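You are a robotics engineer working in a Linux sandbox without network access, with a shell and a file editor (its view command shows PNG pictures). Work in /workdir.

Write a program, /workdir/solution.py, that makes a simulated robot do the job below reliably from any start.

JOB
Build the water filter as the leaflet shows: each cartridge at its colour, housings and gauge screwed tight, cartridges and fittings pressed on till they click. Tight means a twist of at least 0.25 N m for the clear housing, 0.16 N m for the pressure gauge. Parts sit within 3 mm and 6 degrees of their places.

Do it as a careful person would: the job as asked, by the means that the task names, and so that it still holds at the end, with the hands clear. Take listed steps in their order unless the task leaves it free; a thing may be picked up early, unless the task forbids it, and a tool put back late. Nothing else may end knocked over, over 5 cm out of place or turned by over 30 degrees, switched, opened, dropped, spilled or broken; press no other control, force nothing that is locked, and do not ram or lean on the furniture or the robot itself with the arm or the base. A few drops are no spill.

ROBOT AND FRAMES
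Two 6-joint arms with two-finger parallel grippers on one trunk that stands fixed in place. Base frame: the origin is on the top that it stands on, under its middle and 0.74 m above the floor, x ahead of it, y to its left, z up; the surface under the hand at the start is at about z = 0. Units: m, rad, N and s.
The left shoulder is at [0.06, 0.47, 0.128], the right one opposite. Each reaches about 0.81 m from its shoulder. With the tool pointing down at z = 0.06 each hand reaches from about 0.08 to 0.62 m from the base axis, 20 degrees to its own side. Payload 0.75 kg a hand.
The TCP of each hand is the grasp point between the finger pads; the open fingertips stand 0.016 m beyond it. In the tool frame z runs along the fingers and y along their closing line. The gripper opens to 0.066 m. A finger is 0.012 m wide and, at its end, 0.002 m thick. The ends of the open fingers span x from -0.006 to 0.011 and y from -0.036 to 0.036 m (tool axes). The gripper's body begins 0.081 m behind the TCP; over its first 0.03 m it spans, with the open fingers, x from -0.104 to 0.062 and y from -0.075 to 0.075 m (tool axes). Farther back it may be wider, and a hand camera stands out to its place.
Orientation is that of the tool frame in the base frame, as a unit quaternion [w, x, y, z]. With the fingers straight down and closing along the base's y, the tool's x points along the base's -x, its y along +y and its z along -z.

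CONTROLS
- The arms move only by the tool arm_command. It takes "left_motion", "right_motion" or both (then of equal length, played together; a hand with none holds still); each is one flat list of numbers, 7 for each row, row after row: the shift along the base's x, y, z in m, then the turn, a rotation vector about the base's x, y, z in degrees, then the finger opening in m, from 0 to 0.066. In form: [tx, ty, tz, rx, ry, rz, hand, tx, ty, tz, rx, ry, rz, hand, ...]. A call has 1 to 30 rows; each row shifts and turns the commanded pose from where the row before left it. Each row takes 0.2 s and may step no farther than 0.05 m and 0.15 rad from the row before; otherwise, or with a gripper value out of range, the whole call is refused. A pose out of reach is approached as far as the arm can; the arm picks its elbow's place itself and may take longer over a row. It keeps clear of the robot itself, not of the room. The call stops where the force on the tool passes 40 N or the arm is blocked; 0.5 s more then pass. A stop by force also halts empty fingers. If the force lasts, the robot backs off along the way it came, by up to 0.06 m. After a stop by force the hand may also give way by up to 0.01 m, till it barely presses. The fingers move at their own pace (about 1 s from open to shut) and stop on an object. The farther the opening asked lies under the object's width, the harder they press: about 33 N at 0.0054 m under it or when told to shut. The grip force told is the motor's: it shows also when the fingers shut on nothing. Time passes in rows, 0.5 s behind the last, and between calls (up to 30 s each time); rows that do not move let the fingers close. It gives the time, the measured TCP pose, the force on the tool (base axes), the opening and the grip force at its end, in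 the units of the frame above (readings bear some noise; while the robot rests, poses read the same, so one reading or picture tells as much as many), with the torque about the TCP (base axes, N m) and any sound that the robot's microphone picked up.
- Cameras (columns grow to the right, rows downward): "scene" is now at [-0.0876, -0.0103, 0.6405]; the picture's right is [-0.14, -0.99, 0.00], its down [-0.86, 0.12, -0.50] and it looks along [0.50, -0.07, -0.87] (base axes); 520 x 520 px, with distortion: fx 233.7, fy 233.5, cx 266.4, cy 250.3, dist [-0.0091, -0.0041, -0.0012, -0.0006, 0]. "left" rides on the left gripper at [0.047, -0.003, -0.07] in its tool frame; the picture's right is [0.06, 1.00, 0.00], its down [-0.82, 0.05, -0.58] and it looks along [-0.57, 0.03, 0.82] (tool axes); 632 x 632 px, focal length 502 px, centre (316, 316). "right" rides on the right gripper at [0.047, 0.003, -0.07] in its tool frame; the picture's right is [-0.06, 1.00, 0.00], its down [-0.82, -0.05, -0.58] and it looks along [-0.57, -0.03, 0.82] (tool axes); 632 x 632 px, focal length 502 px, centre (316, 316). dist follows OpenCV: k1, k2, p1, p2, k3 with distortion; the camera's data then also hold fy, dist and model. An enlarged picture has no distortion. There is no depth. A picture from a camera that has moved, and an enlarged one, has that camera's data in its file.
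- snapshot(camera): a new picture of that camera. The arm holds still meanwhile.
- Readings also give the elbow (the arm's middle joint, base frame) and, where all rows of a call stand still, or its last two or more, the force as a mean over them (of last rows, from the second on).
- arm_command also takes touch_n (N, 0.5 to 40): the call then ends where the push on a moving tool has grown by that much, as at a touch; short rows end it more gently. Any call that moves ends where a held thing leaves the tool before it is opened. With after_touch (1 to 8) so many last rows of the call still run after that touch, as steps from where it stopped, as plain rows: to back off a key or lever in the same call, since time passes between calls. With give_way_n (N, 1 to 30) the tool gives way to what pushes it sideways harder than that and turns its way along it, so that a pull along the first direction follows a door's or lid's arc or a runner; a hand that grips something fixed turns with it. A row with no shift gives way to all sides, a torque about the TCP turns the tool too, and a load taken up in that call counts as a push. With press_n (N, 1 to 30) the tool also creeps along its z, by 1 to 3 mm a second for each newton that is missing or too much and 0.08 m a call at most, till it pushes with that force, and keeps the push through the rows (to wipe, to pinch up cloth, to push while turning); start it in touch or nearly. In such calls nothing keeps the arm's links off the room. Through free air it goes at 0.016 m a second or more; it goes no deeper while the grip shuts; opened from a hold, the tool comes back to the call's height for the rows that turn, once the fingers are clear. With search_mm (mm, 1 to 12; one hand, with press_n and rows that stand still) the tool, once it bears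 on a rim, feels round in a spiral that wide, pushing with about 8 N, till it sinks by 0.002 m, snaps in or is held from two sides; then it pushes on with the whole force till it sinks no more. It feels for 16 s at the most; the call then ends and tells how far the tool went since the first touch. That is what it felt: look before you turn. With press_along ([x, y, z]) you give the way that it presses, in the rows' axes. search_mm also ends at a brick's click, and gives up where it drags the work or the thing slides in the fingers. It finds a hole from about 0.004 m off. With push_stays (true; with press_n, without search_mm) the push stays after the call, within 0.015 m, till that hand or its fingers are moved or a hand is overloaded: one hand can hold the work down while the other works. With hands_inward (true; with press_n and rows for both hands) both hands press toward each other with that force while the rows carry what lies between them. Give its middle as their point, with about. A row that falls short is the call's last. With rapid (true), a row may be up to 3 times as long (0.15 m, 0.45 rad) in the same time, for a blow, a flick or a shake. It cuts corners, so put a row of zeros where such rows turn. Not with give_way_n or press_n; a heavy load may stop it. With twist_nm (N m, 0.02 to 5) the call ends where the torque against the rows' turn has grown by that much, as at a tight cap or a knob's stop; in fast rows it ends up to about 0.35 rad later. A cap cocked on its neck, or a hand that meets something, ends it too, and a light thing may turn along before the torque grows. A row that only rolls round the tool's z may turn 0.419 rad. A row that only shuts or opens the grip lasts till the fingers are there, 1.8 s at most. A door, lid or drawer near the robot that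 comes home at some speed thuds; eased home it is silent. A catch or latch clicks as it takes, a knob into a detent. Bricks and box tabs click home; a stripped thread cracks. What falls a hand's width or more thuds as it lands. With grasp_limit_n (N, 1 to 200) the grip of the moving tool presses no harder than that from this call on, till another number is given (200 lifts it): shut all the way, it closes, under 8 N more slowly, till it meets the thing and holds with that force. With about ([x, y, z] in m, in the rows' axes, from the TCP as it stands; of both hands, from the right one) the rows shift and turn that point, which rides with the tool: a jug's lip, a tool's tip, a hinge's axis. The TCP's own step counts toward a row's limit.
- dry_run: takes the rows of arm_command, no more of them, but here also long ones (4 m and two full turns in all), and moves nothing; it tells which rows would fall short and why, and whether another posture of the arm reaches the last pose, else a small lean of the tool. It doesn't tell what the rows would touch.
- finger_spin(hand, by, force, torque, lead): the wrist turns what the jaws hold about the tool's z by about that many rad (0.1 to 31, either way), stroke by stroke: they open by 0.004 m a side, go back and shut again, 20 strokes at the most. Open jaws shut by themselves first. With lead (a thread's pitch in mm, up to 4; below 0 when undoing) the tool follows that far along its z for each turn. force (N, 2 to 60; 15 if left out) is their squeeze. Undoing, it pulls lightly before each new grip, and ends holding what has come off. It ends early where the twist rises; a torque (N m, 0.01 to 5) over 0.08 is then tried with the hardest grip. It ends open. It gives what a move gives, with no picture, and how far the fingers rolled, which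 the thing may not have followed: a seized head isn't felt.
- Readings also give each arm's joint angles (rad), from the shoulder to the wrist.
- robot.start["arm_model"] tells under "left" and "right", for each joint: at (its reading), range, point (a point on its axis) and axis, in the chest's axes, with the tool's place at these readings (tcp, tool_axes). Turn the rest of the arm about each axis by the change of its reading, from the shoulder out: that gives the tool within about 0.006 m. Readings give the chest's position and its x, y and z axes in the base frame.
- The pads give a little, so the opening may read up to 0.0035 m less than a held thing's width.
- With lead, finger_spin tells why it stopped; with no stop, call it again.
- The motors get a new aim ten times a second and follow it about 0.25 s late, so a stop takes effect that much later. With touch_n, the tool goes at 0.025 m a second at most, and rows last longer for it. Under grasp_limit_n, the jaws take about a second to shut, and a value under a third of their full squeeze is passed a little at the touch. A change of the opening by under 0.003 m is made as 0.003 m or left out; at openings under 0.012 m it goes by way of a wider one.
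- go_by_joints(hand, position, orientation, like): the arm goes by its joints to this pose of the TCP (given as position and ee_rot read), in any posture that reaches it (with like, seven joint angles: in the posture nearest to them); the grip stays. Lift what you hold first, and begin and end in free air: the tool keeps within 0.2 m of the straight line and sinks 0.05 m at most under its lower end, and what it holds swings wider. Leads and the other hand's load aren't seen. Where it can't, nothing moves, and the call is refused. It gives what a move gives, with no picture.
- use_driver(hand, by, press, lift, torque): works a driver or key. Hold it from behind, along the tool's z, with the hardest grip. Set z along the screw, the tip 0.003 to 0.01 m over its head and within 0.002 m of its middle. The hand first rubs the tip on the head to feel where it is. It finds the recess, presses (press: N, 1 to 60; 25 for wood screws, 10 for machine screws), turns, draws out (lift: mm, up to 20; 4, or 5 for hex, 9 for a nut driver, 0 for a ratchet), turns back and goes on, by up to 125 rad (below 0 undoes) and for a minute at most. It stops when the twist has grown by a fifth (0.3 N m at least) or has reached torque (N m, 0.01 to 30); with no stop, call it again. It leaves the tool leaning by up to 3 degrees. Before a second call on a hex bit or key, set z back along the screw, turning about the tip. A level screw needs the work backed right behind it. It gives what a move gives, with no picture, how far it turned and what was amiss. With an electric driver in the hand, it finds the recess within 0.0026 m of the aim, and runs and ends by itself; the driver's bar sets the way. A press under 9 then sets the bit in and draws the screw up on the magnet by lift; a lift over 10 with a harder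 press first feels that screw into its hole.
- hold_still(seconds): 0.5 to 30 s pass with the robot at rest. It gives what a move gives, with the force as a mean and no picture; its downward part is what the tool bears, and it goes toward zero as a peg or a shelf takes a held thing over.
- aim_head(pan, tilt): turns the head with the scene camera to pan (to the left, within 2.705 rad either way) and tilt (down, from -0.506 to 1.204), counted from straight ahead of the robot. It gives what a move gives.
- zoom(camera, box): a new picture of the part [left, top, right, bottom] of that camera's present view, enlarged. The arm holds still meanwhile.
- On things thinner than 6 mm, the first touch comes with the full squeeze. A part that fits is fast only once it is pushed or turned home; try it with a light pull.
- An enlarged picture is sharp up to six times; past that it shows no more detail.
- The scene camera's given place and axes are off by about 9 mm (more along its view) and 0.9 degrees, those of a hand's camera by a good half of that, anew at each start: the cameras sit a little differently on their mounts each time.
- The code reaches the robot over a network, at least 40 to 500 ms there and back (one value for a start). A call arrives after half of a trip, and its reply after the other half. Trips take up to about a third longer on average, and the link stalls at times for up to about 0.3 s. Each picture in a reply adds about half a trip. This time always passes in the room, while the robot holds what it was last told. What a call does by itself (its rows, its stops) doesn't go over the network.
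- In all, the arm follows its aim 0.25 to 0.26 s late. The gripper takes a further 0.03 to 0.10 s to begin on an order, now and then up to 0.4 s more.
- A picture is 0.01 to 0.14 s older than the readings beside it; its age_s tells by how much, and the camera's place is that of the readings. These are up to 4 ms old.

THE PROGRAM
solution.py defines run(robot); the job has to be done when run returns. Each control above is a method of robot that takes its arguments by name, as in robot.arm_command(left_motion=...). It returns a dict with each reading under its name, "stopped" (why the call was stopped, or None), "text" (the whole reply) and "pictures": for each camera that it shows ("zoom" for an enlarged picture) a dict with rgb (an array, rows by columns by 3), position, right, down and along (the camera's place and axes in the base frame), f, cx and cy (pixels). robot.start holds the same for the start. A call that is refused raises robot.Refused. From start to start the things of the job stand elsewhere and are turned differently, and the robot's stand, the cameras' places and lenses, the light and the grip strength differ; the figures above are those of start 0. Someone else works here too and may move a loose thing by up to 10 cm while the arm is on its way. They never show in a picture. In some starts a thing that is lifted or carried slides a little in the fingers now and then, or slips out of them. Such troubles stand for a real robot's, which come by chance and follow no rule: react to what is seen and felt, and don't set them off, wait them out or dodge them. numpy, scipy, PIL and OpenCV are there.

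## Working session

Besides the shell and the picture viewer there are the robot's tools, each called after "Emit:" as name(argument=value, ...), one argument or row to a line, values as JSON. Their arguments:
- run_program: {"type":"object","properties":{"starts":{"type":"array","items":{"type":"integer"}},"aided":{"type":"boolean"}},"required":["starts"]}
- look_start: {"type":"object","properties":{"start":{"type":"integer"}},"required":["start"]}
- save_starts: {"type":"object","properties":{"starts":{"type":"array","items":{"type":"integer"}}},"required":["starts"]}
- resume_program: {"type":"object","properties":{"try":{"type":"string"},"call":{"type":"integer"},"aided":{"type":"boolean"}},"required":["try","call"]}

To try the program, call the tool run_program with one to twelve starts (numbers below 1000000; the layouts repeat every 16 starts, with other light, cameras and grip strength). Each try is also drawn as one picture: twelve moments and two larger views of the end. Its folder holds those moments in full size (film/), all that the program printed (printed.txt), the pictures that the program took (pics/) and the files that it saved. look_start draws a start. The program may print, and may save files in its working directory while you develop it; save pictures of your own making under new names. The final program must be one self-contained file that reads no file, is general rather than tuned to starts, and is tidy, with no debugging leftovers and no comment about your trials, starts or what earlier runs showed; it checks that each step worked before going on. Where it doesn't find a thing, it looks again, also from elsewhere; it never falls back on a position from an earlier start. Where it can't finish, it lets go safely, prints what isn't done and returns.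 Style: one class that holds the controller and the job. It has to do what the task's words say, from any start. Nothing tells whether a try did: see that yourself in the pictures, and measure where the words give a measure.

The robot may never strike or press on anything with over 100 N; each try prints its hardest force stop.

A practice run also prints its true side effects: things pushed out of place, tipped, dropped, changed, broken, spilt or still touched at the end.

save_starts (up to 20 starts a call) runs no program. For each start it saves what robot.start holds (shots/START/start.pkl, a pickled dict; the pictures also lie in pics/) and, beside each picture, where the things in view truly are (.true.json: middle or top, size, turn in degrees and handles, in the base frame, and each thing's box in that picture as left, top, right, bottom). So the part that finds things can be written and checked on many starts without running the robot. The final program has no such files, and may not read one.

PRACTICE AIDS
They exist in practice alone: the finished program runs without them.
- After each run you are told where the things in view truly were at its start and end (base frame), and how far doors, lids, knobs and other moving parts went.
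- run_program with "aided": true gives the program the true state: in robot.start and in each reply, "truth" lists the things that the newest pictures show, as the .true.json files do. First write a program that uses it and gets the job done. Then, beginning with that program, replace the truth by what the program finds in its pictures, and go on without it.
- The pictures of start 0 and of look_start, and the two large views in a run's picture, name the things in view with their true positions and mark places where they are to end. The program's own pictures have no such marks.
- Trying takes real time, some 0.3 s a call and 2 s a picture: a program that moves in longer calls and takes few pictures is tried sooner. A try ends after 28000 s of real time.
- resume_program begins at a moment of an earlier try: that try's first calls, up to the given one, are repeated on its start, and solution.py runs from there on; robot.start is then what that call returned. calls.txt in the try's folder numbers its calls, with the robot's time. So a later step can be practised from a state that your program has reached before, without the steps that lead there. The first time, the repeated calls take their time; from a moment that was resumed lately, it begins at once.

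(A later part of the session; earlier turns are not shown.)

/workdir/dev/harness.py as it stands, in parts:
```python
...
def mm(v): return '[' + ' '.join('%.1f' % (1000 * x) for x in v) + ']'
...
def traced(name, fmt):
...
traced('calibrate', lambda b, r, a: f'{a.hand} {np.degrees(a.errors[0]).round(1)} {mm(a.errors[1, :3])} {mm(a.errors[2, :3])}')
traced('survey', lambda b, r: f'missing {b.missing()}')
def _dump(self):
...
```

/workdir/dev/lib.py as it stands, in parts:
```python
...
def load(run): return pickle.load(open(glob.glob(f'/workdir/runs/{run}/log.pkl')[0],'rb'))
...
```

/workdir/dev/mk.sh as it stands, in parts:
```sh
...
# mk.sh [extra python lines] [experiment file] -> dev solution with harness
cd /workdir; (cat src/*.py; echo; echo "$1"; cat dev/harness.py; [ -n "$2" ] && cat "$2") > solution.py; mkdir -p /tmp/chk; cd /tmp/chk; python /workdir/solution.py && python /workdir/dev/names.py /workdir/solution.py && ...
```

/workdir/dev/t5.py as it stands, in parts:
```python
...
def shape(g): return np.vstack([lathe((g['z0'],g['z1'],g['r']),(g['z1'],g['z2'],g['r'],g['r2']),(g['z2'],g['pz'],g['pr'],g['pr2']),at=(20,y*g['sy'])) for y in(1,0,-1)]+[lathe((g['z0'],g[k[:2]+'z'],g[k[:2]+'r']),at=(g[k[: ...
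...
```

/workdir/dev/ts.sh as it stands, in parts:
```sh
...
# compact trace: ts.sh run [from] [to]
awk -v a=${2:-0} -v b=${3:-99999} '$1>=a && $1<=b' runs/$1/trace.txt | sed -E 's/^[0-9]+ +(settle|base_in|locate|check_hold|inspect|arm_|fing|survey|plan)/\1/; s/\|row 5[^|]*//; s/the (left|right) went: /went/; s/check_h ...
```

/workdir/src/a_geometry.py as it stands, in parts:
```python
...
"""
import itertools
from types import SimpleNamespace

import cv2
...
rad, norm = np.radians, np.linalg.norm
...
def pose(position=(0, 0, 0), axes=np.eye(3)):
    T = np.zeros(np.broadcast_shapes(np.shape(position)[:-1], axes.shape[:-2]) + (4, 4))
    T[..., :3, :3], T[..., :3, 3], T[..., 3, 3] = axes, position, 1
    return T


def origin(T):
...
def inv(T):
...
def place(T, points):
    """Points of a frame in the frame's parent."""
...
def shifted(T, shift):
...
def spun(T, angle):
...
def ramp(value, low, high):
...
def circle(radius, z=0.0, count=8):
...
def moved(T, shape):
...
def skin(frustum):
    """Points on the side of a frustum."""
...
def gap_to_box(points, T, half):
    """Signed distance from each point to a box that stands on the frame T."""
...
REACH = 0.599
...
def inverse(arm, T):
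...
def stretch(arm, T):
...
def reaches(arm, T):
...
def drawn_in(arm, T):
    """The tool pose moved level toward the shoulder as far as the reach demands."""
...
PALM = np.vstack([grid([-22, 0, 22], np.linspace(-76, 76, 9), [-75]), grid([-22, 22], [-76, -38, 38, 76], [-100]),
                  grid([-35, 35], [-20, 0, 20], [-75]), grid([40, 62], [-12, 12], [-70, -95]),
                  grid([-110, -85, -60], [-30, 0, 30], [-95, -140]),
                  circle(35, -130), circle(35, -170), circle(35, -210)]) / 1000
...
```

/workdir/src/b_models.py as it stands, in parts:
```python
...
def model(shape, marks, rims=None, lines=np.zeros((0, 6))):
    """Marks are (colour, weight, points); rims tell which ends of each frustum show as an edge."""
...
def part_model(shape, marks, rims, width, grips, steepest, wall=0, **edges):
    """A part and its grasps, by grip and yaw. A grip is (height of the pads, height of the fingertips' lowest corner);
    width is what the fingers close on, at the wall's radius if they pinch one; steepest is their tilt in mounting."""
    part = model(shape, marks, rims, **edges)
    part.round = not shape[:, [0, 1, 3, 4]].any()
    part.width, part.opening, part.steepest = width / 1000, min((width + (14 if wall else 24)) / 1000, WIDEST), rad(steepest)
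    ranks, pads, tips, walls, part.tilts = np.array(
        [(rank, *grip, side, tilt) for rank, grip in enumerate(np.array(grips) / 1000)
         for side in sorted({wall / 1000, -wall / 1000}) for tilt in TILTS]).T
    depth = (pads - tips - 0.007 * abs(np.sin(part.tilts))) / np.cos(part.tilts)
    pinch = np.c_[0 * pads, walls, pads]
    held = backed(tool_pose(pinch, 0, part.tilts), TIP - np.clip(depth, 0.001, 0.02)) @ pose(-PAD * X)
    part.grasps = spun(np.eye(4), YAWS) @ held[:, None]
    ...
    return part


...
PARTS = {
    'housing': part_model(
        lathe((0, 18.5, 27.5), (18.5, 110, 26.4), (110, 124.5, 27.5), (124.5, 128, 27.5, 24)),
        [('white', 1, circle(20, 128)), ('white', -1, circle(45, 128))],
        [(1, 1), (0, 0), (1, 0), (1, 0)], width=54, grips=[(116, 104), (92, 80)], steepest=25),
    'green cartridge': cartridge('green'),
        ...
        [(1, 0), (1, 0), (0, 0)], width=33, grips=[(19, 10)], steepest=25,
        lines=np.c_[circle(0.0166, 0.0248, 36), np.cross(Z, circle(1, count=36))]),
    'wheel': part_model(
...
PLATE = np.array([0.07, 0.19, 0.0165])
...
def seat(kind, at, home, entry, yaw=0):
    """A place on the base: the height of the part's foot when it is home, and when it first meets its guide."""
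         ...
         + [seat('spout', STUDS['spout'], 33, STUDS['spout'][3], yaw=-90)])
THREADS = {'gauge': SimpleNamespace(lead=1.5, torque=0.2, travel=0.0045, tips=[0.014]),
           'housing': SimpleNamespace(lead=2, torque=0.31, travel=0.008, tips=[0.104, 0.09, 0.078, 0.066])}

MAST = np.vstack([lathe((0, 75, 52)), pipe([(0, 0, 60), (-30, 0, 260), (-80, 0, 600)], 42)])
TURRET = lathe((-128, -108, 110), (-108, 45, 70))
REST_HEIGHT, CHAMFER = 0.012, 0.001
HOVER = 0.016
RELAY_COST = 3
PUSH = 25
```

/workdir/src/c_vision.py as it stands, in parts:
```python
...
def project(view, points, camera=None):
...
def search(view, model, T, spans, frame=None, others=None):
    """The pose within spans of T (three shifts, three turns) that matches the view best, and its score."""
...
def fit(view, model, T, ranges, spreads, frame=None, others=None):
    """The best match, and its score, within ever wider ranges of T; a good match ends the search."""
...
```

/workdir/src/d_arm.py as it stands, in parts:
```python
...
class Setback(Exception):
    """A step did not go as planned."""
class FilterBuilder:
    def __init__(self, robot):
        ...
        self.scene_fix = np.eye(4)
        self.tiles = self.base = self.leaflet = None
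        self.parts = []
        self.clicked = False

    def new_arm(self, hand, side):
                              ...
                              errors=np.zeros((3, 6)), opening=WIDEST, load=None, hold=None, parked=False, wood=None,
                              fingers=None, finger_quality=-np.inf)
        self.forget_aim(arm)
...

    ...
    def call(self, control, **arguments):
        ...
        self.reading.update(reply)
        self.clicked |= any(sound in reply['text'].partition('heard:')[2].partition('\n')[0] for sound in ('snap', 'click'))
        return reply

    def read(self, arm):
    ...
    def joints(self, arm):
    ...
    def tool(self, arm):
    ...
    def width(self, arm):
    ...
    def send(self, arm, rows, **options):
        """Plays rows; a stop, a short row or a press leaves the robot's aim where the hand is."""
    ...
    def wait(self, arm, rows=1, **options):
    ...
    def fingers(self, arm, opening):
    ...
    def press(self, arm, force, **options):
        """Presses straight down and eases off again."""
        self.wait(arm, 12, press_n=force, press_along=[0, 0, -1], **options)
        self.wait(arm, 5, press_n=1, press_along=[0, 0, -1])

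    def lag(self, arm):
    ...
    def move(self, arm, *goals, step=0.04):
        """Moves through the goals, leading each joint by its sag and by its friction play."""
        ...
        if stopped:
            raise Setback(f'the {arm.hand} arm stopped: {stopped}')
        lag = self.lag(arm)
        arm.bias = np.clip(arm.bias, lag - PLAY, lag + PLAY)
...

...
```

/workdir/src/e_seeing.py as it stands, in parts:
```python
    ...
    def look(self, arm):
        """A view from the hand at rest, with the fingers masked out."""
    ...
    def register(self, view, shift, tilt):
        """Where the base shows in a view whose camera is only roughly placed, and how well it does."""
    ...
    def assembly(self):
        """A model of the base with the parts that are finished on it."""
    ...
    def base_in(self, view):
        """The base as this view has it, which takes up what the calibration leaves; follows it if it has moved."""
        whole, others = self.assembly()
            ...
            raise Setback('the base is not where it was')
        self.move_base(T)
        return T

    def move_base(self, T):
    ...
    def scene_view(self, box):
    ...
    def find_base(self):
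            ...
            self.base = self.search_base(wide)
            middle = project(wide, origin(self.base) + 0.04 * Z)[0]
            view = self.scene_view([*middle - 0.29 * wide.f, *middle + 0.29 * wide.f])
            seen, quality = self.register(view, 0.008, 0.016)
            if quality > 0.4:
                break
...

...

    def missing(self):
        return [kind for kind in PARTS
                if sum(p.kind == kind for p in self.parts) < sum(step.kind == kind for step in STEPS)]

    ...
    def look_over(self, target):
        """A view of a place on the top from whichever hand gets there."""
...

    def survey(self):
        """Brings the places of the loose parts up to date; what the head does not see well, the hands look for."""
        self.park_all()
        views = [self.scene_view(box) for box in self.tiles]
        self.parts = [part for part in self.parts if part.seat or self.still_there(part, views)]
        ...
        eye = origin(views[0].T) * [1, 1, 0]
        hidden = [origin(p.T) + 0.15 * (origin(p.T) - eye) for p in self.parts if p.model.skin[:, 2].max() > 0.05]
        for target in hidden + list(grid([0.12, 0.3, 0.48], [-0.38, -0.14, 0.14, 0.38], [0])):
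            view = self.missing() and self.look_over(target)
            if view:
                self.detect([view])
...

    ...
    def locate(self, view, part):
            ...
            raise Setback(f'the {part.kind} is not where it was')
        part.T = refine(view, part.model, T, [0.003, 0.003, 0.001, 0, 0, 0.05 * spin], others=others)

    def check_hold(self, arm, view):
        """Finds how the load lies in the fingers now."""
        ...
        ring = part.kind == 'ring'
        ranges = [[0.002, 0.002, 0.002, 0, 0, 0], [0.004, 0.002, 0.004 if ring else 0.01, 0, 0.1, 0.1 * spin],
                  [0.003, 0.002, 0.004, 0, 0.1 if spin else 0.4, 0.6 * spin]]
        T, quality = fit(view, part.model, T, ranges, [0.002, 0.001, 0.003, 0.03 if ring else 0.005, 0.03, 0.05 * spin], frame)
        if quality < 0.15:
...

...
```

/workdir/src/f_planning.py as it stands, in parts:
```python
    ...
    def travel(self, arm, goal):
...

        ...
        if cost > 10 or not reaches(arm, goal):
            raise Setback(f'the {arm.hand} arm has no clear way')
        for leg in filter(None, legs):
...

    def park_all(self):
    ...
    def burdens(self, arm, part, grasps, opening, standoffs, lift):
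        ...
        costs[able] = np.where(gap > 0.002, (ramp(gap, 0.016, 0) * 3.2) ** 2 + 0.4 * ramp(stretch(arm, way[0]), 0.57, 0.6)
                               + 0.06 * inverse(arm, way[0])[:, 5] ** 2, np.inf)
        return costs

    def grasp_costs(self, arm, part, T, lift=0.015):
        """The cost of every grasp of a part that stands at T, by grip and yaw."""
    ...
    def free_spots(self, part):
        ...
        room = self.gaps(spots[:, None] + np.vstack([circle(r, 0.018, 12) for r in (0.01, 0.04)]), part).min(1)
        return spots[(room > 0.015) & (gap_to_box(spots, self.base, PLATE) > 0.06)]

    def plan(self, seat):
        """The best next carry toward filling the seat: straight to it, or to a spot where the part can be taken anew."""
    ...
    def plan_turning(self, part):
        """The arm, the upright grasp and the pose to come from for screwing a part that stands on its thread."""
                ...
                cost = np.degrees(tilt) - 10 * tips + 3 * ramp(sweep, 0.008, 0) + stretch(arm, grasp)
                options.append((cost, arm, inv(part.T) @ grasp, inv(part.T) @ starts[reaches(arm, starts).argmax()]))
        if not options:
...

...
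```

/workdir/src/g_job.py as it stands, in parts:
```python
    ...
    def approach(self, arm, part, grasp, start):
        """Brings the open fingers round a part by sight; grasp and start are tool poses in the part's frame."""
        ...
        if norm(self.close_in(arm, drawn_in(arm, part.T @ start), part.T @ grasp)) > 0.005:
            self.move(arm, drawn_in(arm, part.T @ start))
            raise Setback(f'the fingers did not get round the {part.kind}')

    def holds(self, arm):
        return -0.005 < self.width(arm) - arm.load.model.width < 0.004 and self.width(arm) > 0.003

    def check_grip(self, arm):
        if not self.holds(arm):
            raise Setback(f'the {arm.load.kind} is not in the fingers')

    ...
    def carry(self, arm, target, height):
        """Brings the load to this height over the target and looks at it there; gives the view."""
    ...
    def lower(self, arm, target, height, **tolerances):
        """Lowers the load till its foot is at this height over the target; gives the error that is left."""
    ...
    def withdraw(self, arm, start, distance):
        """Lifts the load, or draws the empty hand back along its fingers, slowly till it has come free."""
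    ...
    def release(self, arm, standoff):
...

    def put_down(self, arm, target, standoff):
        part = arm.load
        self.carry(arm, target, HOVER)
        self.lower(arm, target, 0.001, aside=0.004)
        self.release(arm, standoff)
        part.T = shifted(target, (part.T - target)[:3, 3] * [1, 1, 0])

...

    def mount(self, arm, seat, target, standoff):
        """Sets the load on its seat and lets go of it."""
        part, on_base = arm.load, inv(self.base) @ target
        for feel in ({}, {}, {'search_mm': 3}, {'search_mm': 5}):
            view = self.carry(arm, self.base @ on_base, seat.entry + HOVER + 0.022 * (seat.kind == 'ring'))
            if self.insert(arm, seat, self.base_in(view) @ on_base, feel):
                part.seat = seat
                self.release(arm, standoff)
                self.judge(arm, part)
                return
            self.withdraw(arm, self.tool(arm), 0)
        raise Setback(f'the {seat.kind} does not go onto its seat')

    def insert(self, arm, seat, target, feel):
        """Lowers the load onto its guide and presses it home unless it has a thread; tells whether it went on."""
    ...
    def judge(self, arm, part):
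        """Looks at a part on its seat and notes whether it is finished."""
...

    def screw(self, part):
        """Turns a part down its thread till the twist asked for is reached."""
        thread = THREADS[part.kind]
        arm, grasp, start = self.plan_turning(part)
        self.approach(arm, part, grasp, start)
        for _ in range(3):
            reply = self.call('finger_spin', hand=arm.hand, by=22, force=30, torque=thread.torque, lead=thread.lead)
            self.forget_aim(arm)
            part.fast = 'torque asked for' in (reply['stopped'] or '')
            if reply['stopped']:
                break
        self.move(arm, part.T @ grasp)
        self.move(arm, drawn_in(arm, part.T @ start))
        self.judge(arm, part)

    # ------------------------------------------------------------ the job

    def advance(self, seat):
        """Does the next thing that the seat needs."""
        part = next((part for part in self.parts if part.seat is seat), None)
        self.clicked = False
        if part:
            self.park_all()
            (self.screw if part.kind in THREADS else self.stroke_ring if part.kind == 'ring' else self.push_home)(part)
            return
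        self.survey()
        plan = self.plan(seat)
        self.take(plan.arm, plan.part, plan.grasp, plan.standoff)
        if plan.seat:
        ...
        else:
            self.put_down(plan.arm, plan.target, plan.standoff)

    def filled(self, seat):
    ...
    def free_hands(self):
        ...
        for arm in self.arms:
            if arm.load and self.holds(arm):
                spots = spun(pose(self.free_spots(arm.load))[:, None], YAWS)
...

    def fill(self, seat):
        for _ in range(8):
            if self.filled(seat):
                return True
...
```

View /workdir/dev/a.png

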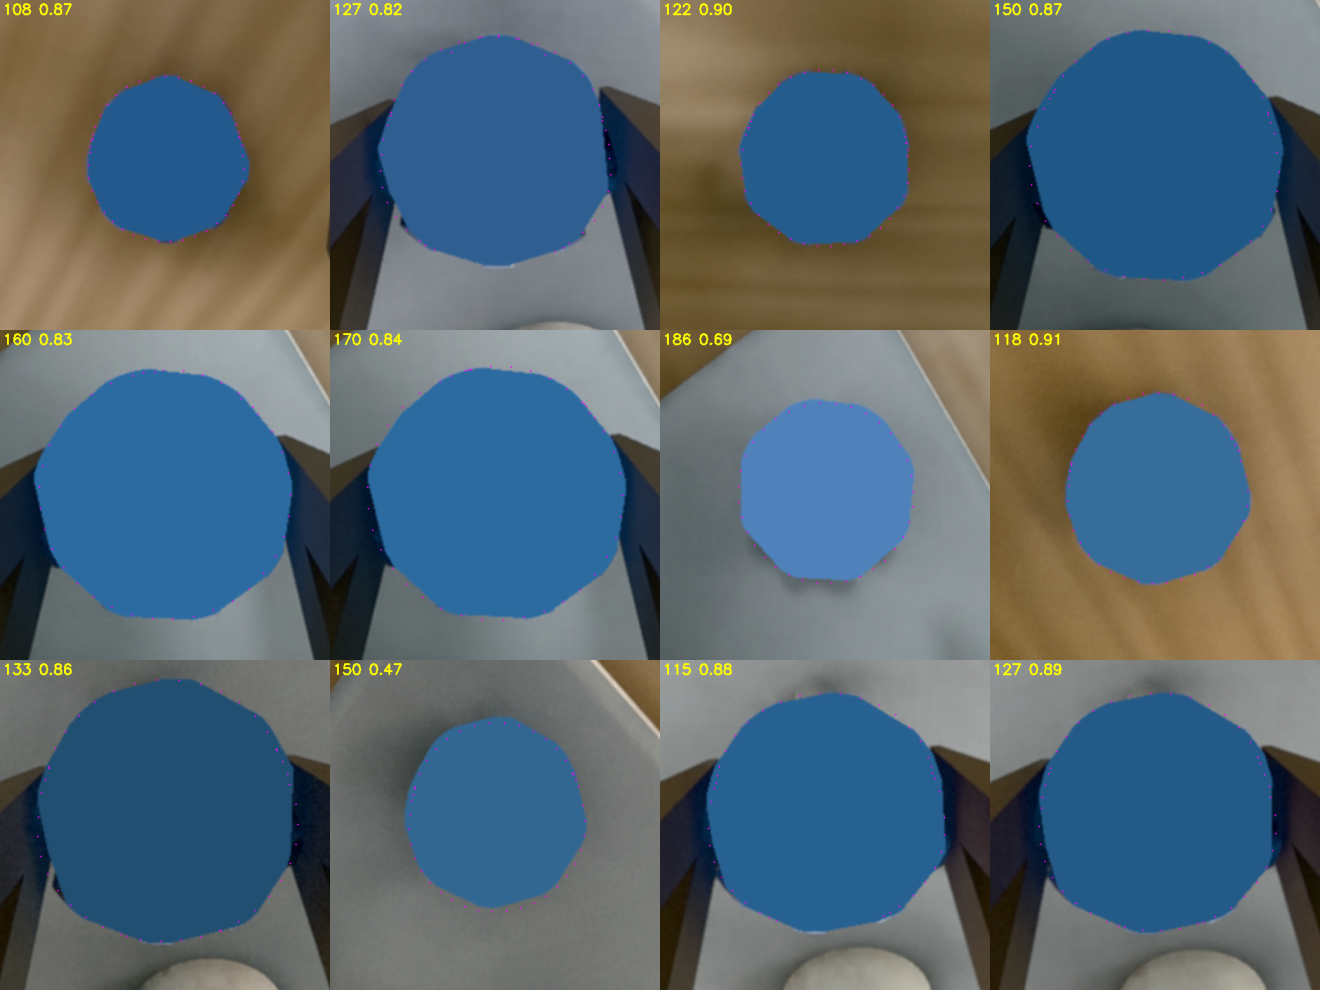

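```bash
cd /workdir; python - <<'EOF'
def sub(p,*pairs):
    s=open(p).read()
    for a,b in pairs:
        assert s.count(a)==1,(p,a,s.count(a))
        s=s.replace(a,b)
    open(p,'w').write(s)
open('dev/edit.py','w').write('''def sub(p,*pairs):
    p='/workdir/'+p;s=open(p).read()
    for a,b in pairs:
        assert s.count(a)==1,(p,a,s.count(a))
        s=s.replace(a,b)
    open(p,'w').write(s)
def redef(p,name,new):
    import re
    p='/workdir/'+p;s=open(p).read()
    m=re.search(r'^( *)def '+name+r'\\(.*?\\n(?=\\n*(?:\\1\\S|\\S|\\Z))',s,re.S|re.M)
    i=m.start();ind=len(m.group(1));L=s[i:].split('\\n');k=1
    while k<len(L) and (not L[k].strip() or len(L[k])-len(L[k].lstrip())>ind): k+=1
    while not L[k-1].strip(): k-=1
    open(p,'w').write(s[:i]+(new.strip('\\n')+'\\n' if new else '')+'\\n'.join(L[k+(not new):]))
''')
EOF
cd dev; python - <<'EOF'
from edit import *
sub('src/b_models.py',
 ("circle(0.0166, 0.0248, 36)","circle(0.0163, 0.0248, 36)"),
 ("""THREADS = {'gauge': SimpleNamespace(lead=1.5, torque=0.2, travel=0.0045, tips=[0.014]),
           'housing': SimpleNamespace(lead=2, torque=0.31, travel=0.008, tips=[0.104, 0.09, 0.078, 0.066])}""",
  """# The twist to reach, with room for the wrist's friction, and the heights of the fingertips for turning.
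THREADS = {'gauge': SimpleNamespace(twist=0.36, tips=[0.014]),
           'housing': SimpleNamespace(twist=0.5, tips=[0.104, 0.09, 0.078, 0.066])}"""),
 ("(-108, 45, 70))","(-108, 90, 70))"))
sub('src/d_arm.py',
 ("        self.clicked |= any(sound in reply['text'].partition('heard:')[2].partition('\\n')[0] for sound in ('snap', 'click'))\n",
  "        for sound in re.findall('snap|click|pop', reply['text'].partition('heard:')[2].partition('\\n')[0]):\n            self.clicked = sound != 'pop'\n"),
 ("fingers=None, finger_quality=-np.inf)","fingers=None, finger_quality=-np.inf, shunned=[])"),
 ("""        self.wait(arm, 5, press_n=1, press_along=[0, 0, -1])
""","""        if force > 5:
            self.wait(arm, 5, press_n=3, press_along=[0, 0, -1])

    def roll(self, arm, angle, step=0.41, **options):
        \"\"\"Turns the wrist alone, clockwise seen from behind; tells why it stopped early, if it did.\"\"\"
        count = 1 + int(abs(angle) / step)
        row = [0, 0, 0, *np.degrees(arm.aim[:3, 2] * angle / count), arm.opening]
        arm.aim = spun(arm.aim, angle)
        return self.send(arm, [row] * count, **options)['stopped']

    def twist(self, arm):
        return -self.read(arm)[:3, 2] @ self.reading[arm.hand + '_wrist_torque']
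"""),
 ("""            raise Setback(f'the {arm.hand} arm stopped: {stopped}')
""","""            arm.shunned.append(goals[-1])
            raise Setback(f'the {arm.hand} arm stopped: {stopped}')
"""))
sub('src/a_geometry.py',("import itertools\n","import itertools\nimport re\n"))
sub('src/e_seeing.py',
 ("which takes up what the calibration leaves; follows it if it has moved.","which takes up what the calibration leaves."),
 ("""        self.move_base(T)
        return T
""","""        return T
"""),
 ("""            middle = project(wide, origin(self.base) + 0.04 * Z)[0]
            view = self.scene_view([*middle - 0.29 * wide.f, *middle + 0.29 * wide.f])
            seen, quality = self.register(view, 0.008, 0.016)
""","""            middle = project(wide, origin(self.base) + 0.04 * Z)[0]
            self.base_box = [*middle - 0.29 * wide.f, *middle + 0.29 * wide.f]
            seen, quality = self.register(self.scene_view(self.base_box), 0.008, 0.016)
"""),
 ("[0.003, 0.003, 0.001, 0, 0, 0.05 * spin]","[0.003, 0.003, 0.002, 0, 0, 0.05 * spin]"),
 ("""    def survey(self):
        \"\"\"Brings the places of the loose parts up to date; what the head does not see well, the hands look for.\"\"\"
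        self.park_all()
        views""","""    def survey(self, *wanted):
        \"\"\"Brings the places of the loose parts up to date; the hands look for wanted ones that the head does not see.\"\"\"
        views"""),
 ("            view = self.missing() and self.look_over(target)\n","            view = set(self.missing()) & set(wanted) and self.look_over(target)\n"),
 ("[[0.002, 0.002, 0.002, 0, 0, 0], [0.004, 0.002, 0.004 if ring else 0.01, 0, 0.1, 0.1 * spin],\n                  [0.003, 0.002, 0.004, 0, 0.1 if spin else 0.4, 0.6 * spin]]",
  "[[0.002, 0.002, 0.002, 0, 0, 0], [0.004, 0.002, 0.004 if ring else 0.01, 0, 0.1, 0.1 * spin],\n                  [0.003, 0.002, 0.004, 0, 0.1 if spin else 0.4, 0.6 * spin],\n                  [0.006, 0, 0.3 * part.model.height, 0, 0.15, 0]]"))
sub('src/d_arm.py',("self.tiles = self.base = self.leaflet = None","self.tiles = self.base_box = self.base = self.leaflet = None"))
redef('src/e_seeing.py','move_base','')
sub('src/e_seeing.py',("    def missing(self):\n",'''    def follow_base(self):
        """Notes where the base has been pushed to, with the parts on it."""
        self.park_all()
        whole, others = self.assembly()
        T, quality = fit(self.scene_view(self.base_box), whole, self.base, [[0.004, 0.004, 0, 0, 0, 0.02], [0.1, 0.1, 0, 0, 0, 0.3]],
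                         [0.003, 0.003, 0, 0, 0, 0.015], others=others)
        if quality > 0.3:
            for part in self.parts:
                if part.seat:
                    part.T = T @ inv(self.base) @ part.T
            self.base = T

    def missing(self):
'''))
sub('src/b_models.py',("    part.round = not shape[:, [0, 1, 3, 4]].any()\n","    part.round, part.height = not shape[:, [0, 1, 3, 4]].any(), part.skin[:, 2].max()\n"))
import re
for f in 'e_seeing','f_planning','g_job':
    p=f'/workdir/src/{f}.py';s=open(p).read();open(p,'w').write(s.replace('model.skin[:, 2].max()','model.height'))
sub('src/f_planning.py',
 ("""                               + 0.06 * inverse(arm, way[0])[:, 5] ** 2, np.inf)
""","""                               + 0.06 * inverse(arm, way[0])[:, 5] ** 2, np.inf)
        for T in arm.shunned:
            costs += 4 * ramp(norm(place(grasps, PALM) - place(T, PALM), axis=-1).mean(-1), 0.09, 0.03)
"""),
 ("""            raise Setback(f'the {arm.hand} arm has no clear way')""","""            arm.shunned.append(goal)
            raise Setback(f'the {arm.hand} arm has no clear way')"""),
 ("""        return spots[(room > 0.015) & (gap_to_box(spots, self.base, PLATE) > 0.06)]""",
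  """        return spots[(room > 0.015) & (gap_to_box(spots, self.base, PLATE) > 0.06) & (abs(spots[:, 1]) < spots[:, 0] + 0.1)]"""),
 ("starts[reaches(arm, starts).argmax()]","starts[np.argmax(stretch(arm, starts) < REACH - 0.004)]"))
sub('src/g_job.py',
 ("""            self.move(arm, drawn_in(arm, part.T @ start))
            raise Setback(f'the fingers did not""","""            arm.shunned.append(part.T @ grasp)
            self.move(arm, drawn_in(arm, part.T @ start))
            raise Setback(f'the fingers did not"""))
redef('src/g_job.py','put_down','''
    def set_down(self, arm, target, standoff):
        """Sets the load down from just over the target."""
        part = arm.load
        self.lower(arm, target, 0.005, aside=0.004, upright=0.002)
        self.press(arm, 1.5)
        self.release(arm, standoff)
        part.T = shifted(target, (part.T - target)[:3, 3] * [1, 1, 0])
''')
redef('src/g_job.py','mount','''
    def mount(self, arm, seat, target, standoff):
        """Sets the load on its seat and lets go of it."""
        part, on_base = arm.load, inv(self.base) @ target
        for spiral in (3, 4, 5):
            view = self.carry(arm, self.base @ on_base, seat.entry + HOVER + 0.022 * (seat.kind == 'ring'))
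            if self.insert(arm, seat, self.base_in(view) @ on_base, spiral):
                part.seat = seat
                self.release(arm, standoff)
                self.judge(arm, part)
                return
            self.withdraw(arm, self.tool(arm), 0)
        raise Setback(f'the {seat.kind} does not go onto its seat')
''')
redef('src/g_job.py','insert','''
    def insert(self, arm, seat, target, spiral):
        """Lowers the load onto its guide and presses it home unless it has a thread; tells whether it went on."""
        self.lower(arm, target, seat.entry + 0.003, aside=0.0008)
        self.check_grip(arm)
        if seat.kind == 'ring':
            self.lower(arm, target, seat.entry - 0.001, tries=1)
            return True
        if seat.kind == 'housing':
            if self.lower(arm, target, seat.entry - 0.012, aside=0.003, upright=0.004, tries=2)[2] > 0.006:
                self.press(arm, 6, search_mm=6)
            self.lower(arm, target, 0.018, upright=0.002)
        for feel in ({}, {'search_mm': spiral}):
            self.press(arm, 5, **feel)
            if not self.clicked:
                self.check_hold(arm, self.look(arm))
            if self.clicked or (inv(target) @ arm.load.T)[2, 3] < min(seat.entry, 0.014) - 0.0025:
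                if not self.clicked and seat.kind not in THREADS:
                    self.press(arm, PUSH)
                return True
        return False
''')
redef('src/g_job.py','screw','''
    def screw(self, part):
        """Turns a part down its thread, stroke by stroke, till the twist asked for is reached."""
        arm, grasp, start = self.plan_turning(part)
        self.approach(arm, part, grasp, start)
        for _ in range(6):
            self.roll(arm, -STROKE - arm.side * self.joints(arm)[5])
            self.fingers(arm, 0)
            gripped = self.holds(arm, part)
            stopped = gripped and self.roll(arm, STROKE - 0.1 - arm.side * self.joints(arm)[5], step=0.09, twist_nm=0.2)
            part.fast = bool(stopped) and self.tighten(arm, THREADS[part.kind].twist)
            self.fingers(arm, part.model.opening)
            if stopped or not gripped:
                self.move(arm, part.T @ grasp)
            if part.fast or not gripped:
                break
        self.move(arm, part.T @ grasp)
        self.move(arm, drawn_in(arm, part.T @ start))
        self.judge(arm, part)

    def tighten(self, arm, twist):
        """Turns on in small steps; tells whether the wrist comes to bear this twist."""
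        for _ in range(9):
            self.roll(arm, 0.025)
            if self.twist(arm) > twist:
                return True
        return False
''')
sub('src/b_models.py',("PUSH = 25\n","PUSH = 25\nSTROKE = rad(162)\n"))
sub('src/g_job.py',
 ("""    def holds(self, arm):
        return -0.005 < self.width(arm) - arm.load.model.width < 0.004""","""    def holds(self, arm, part):
        return -0.005 < self.width(arm) - part.model.width < 0.004"""),
 ("if not self.holds(arm):","if not self.holds(arm, arm.load):"),
 ("if arm.load and self.holds(arm):","if arm.load and self.holds(arm, arm.load):"),
 ("""        if part:
            self.park_all()
""","""        self.follow_base()
        if part:
"""),
 ("        self.survey()\n","        self.survey(seat.kind)\n"),
 ("            self.put_down(plan.arm, plan.target, plan.standoff)\n","            self.carry(plan.arm, plan.target, HOVER)\n            self.set_down(plan.arm, plan.target, plan.standoff)\n"),
 ("""                self.lower(arm, target, 0.001, aside=0.004)
                self.release(arm, 0.06)
""","""                self.set_down(arm, target, 0.06)
"""),
 ("for _ in range(8):\n            if self.filled","for _ in range(10):\n            if self.filled"),
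 ("        self.parts = []\n","        self.parts = []\n        self.survey(*PARTS)\n"))
sub('dev/harness.py',("traced('survey', lambda b, r: f'missing {b.missing()}')","traced('survey', lambda b, r, *a: f'missing {b.missing()}')\ntraced('follow_base', lambda b, r: mm(origin(b.base) - origin(_S.B0)))\ntraced('tighten', lambda b, r, a, t: f'{r} {b.twist(a):.2f}')"))
sub('dev/ts.sh',("|survey|plan)","|survey|plan|follow_base|tighten)"),("s/check_hold/hold/;","s/check_hold/hold/; s/follow_base /F/; s/row [0-9]+ \\((left|right) hand\\): //; s/; the commanded.*//;"))
EOF
cd ..; dev/mk.sh; grep -n "def assembly" -A22 src/e_seeing.py | tail -8
```

```text
1549 /workdir/solution.py
115-                for frustum in moved(part.T, part.model.shape):
116-                    cover(hidden, project(view, skin(frustum)))
117-        view.open = view.open * (1 - cv2.dilate(hidden, np.ones((5, 5), 'u1')))
118-        T, quality = fit(view, whole, self.base, [[0.004, 0.004, 0, 0, 0, 0], [0.015, 0.015, 0, 0, 0, 0.045]],
119-                         [0.002, 0.002, 0.001, 0.002, 0.002, 0.005], others=others)
120-        if quality < 0.3:
121-            raise Setback('the base is not where it was')
122-        return T
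```

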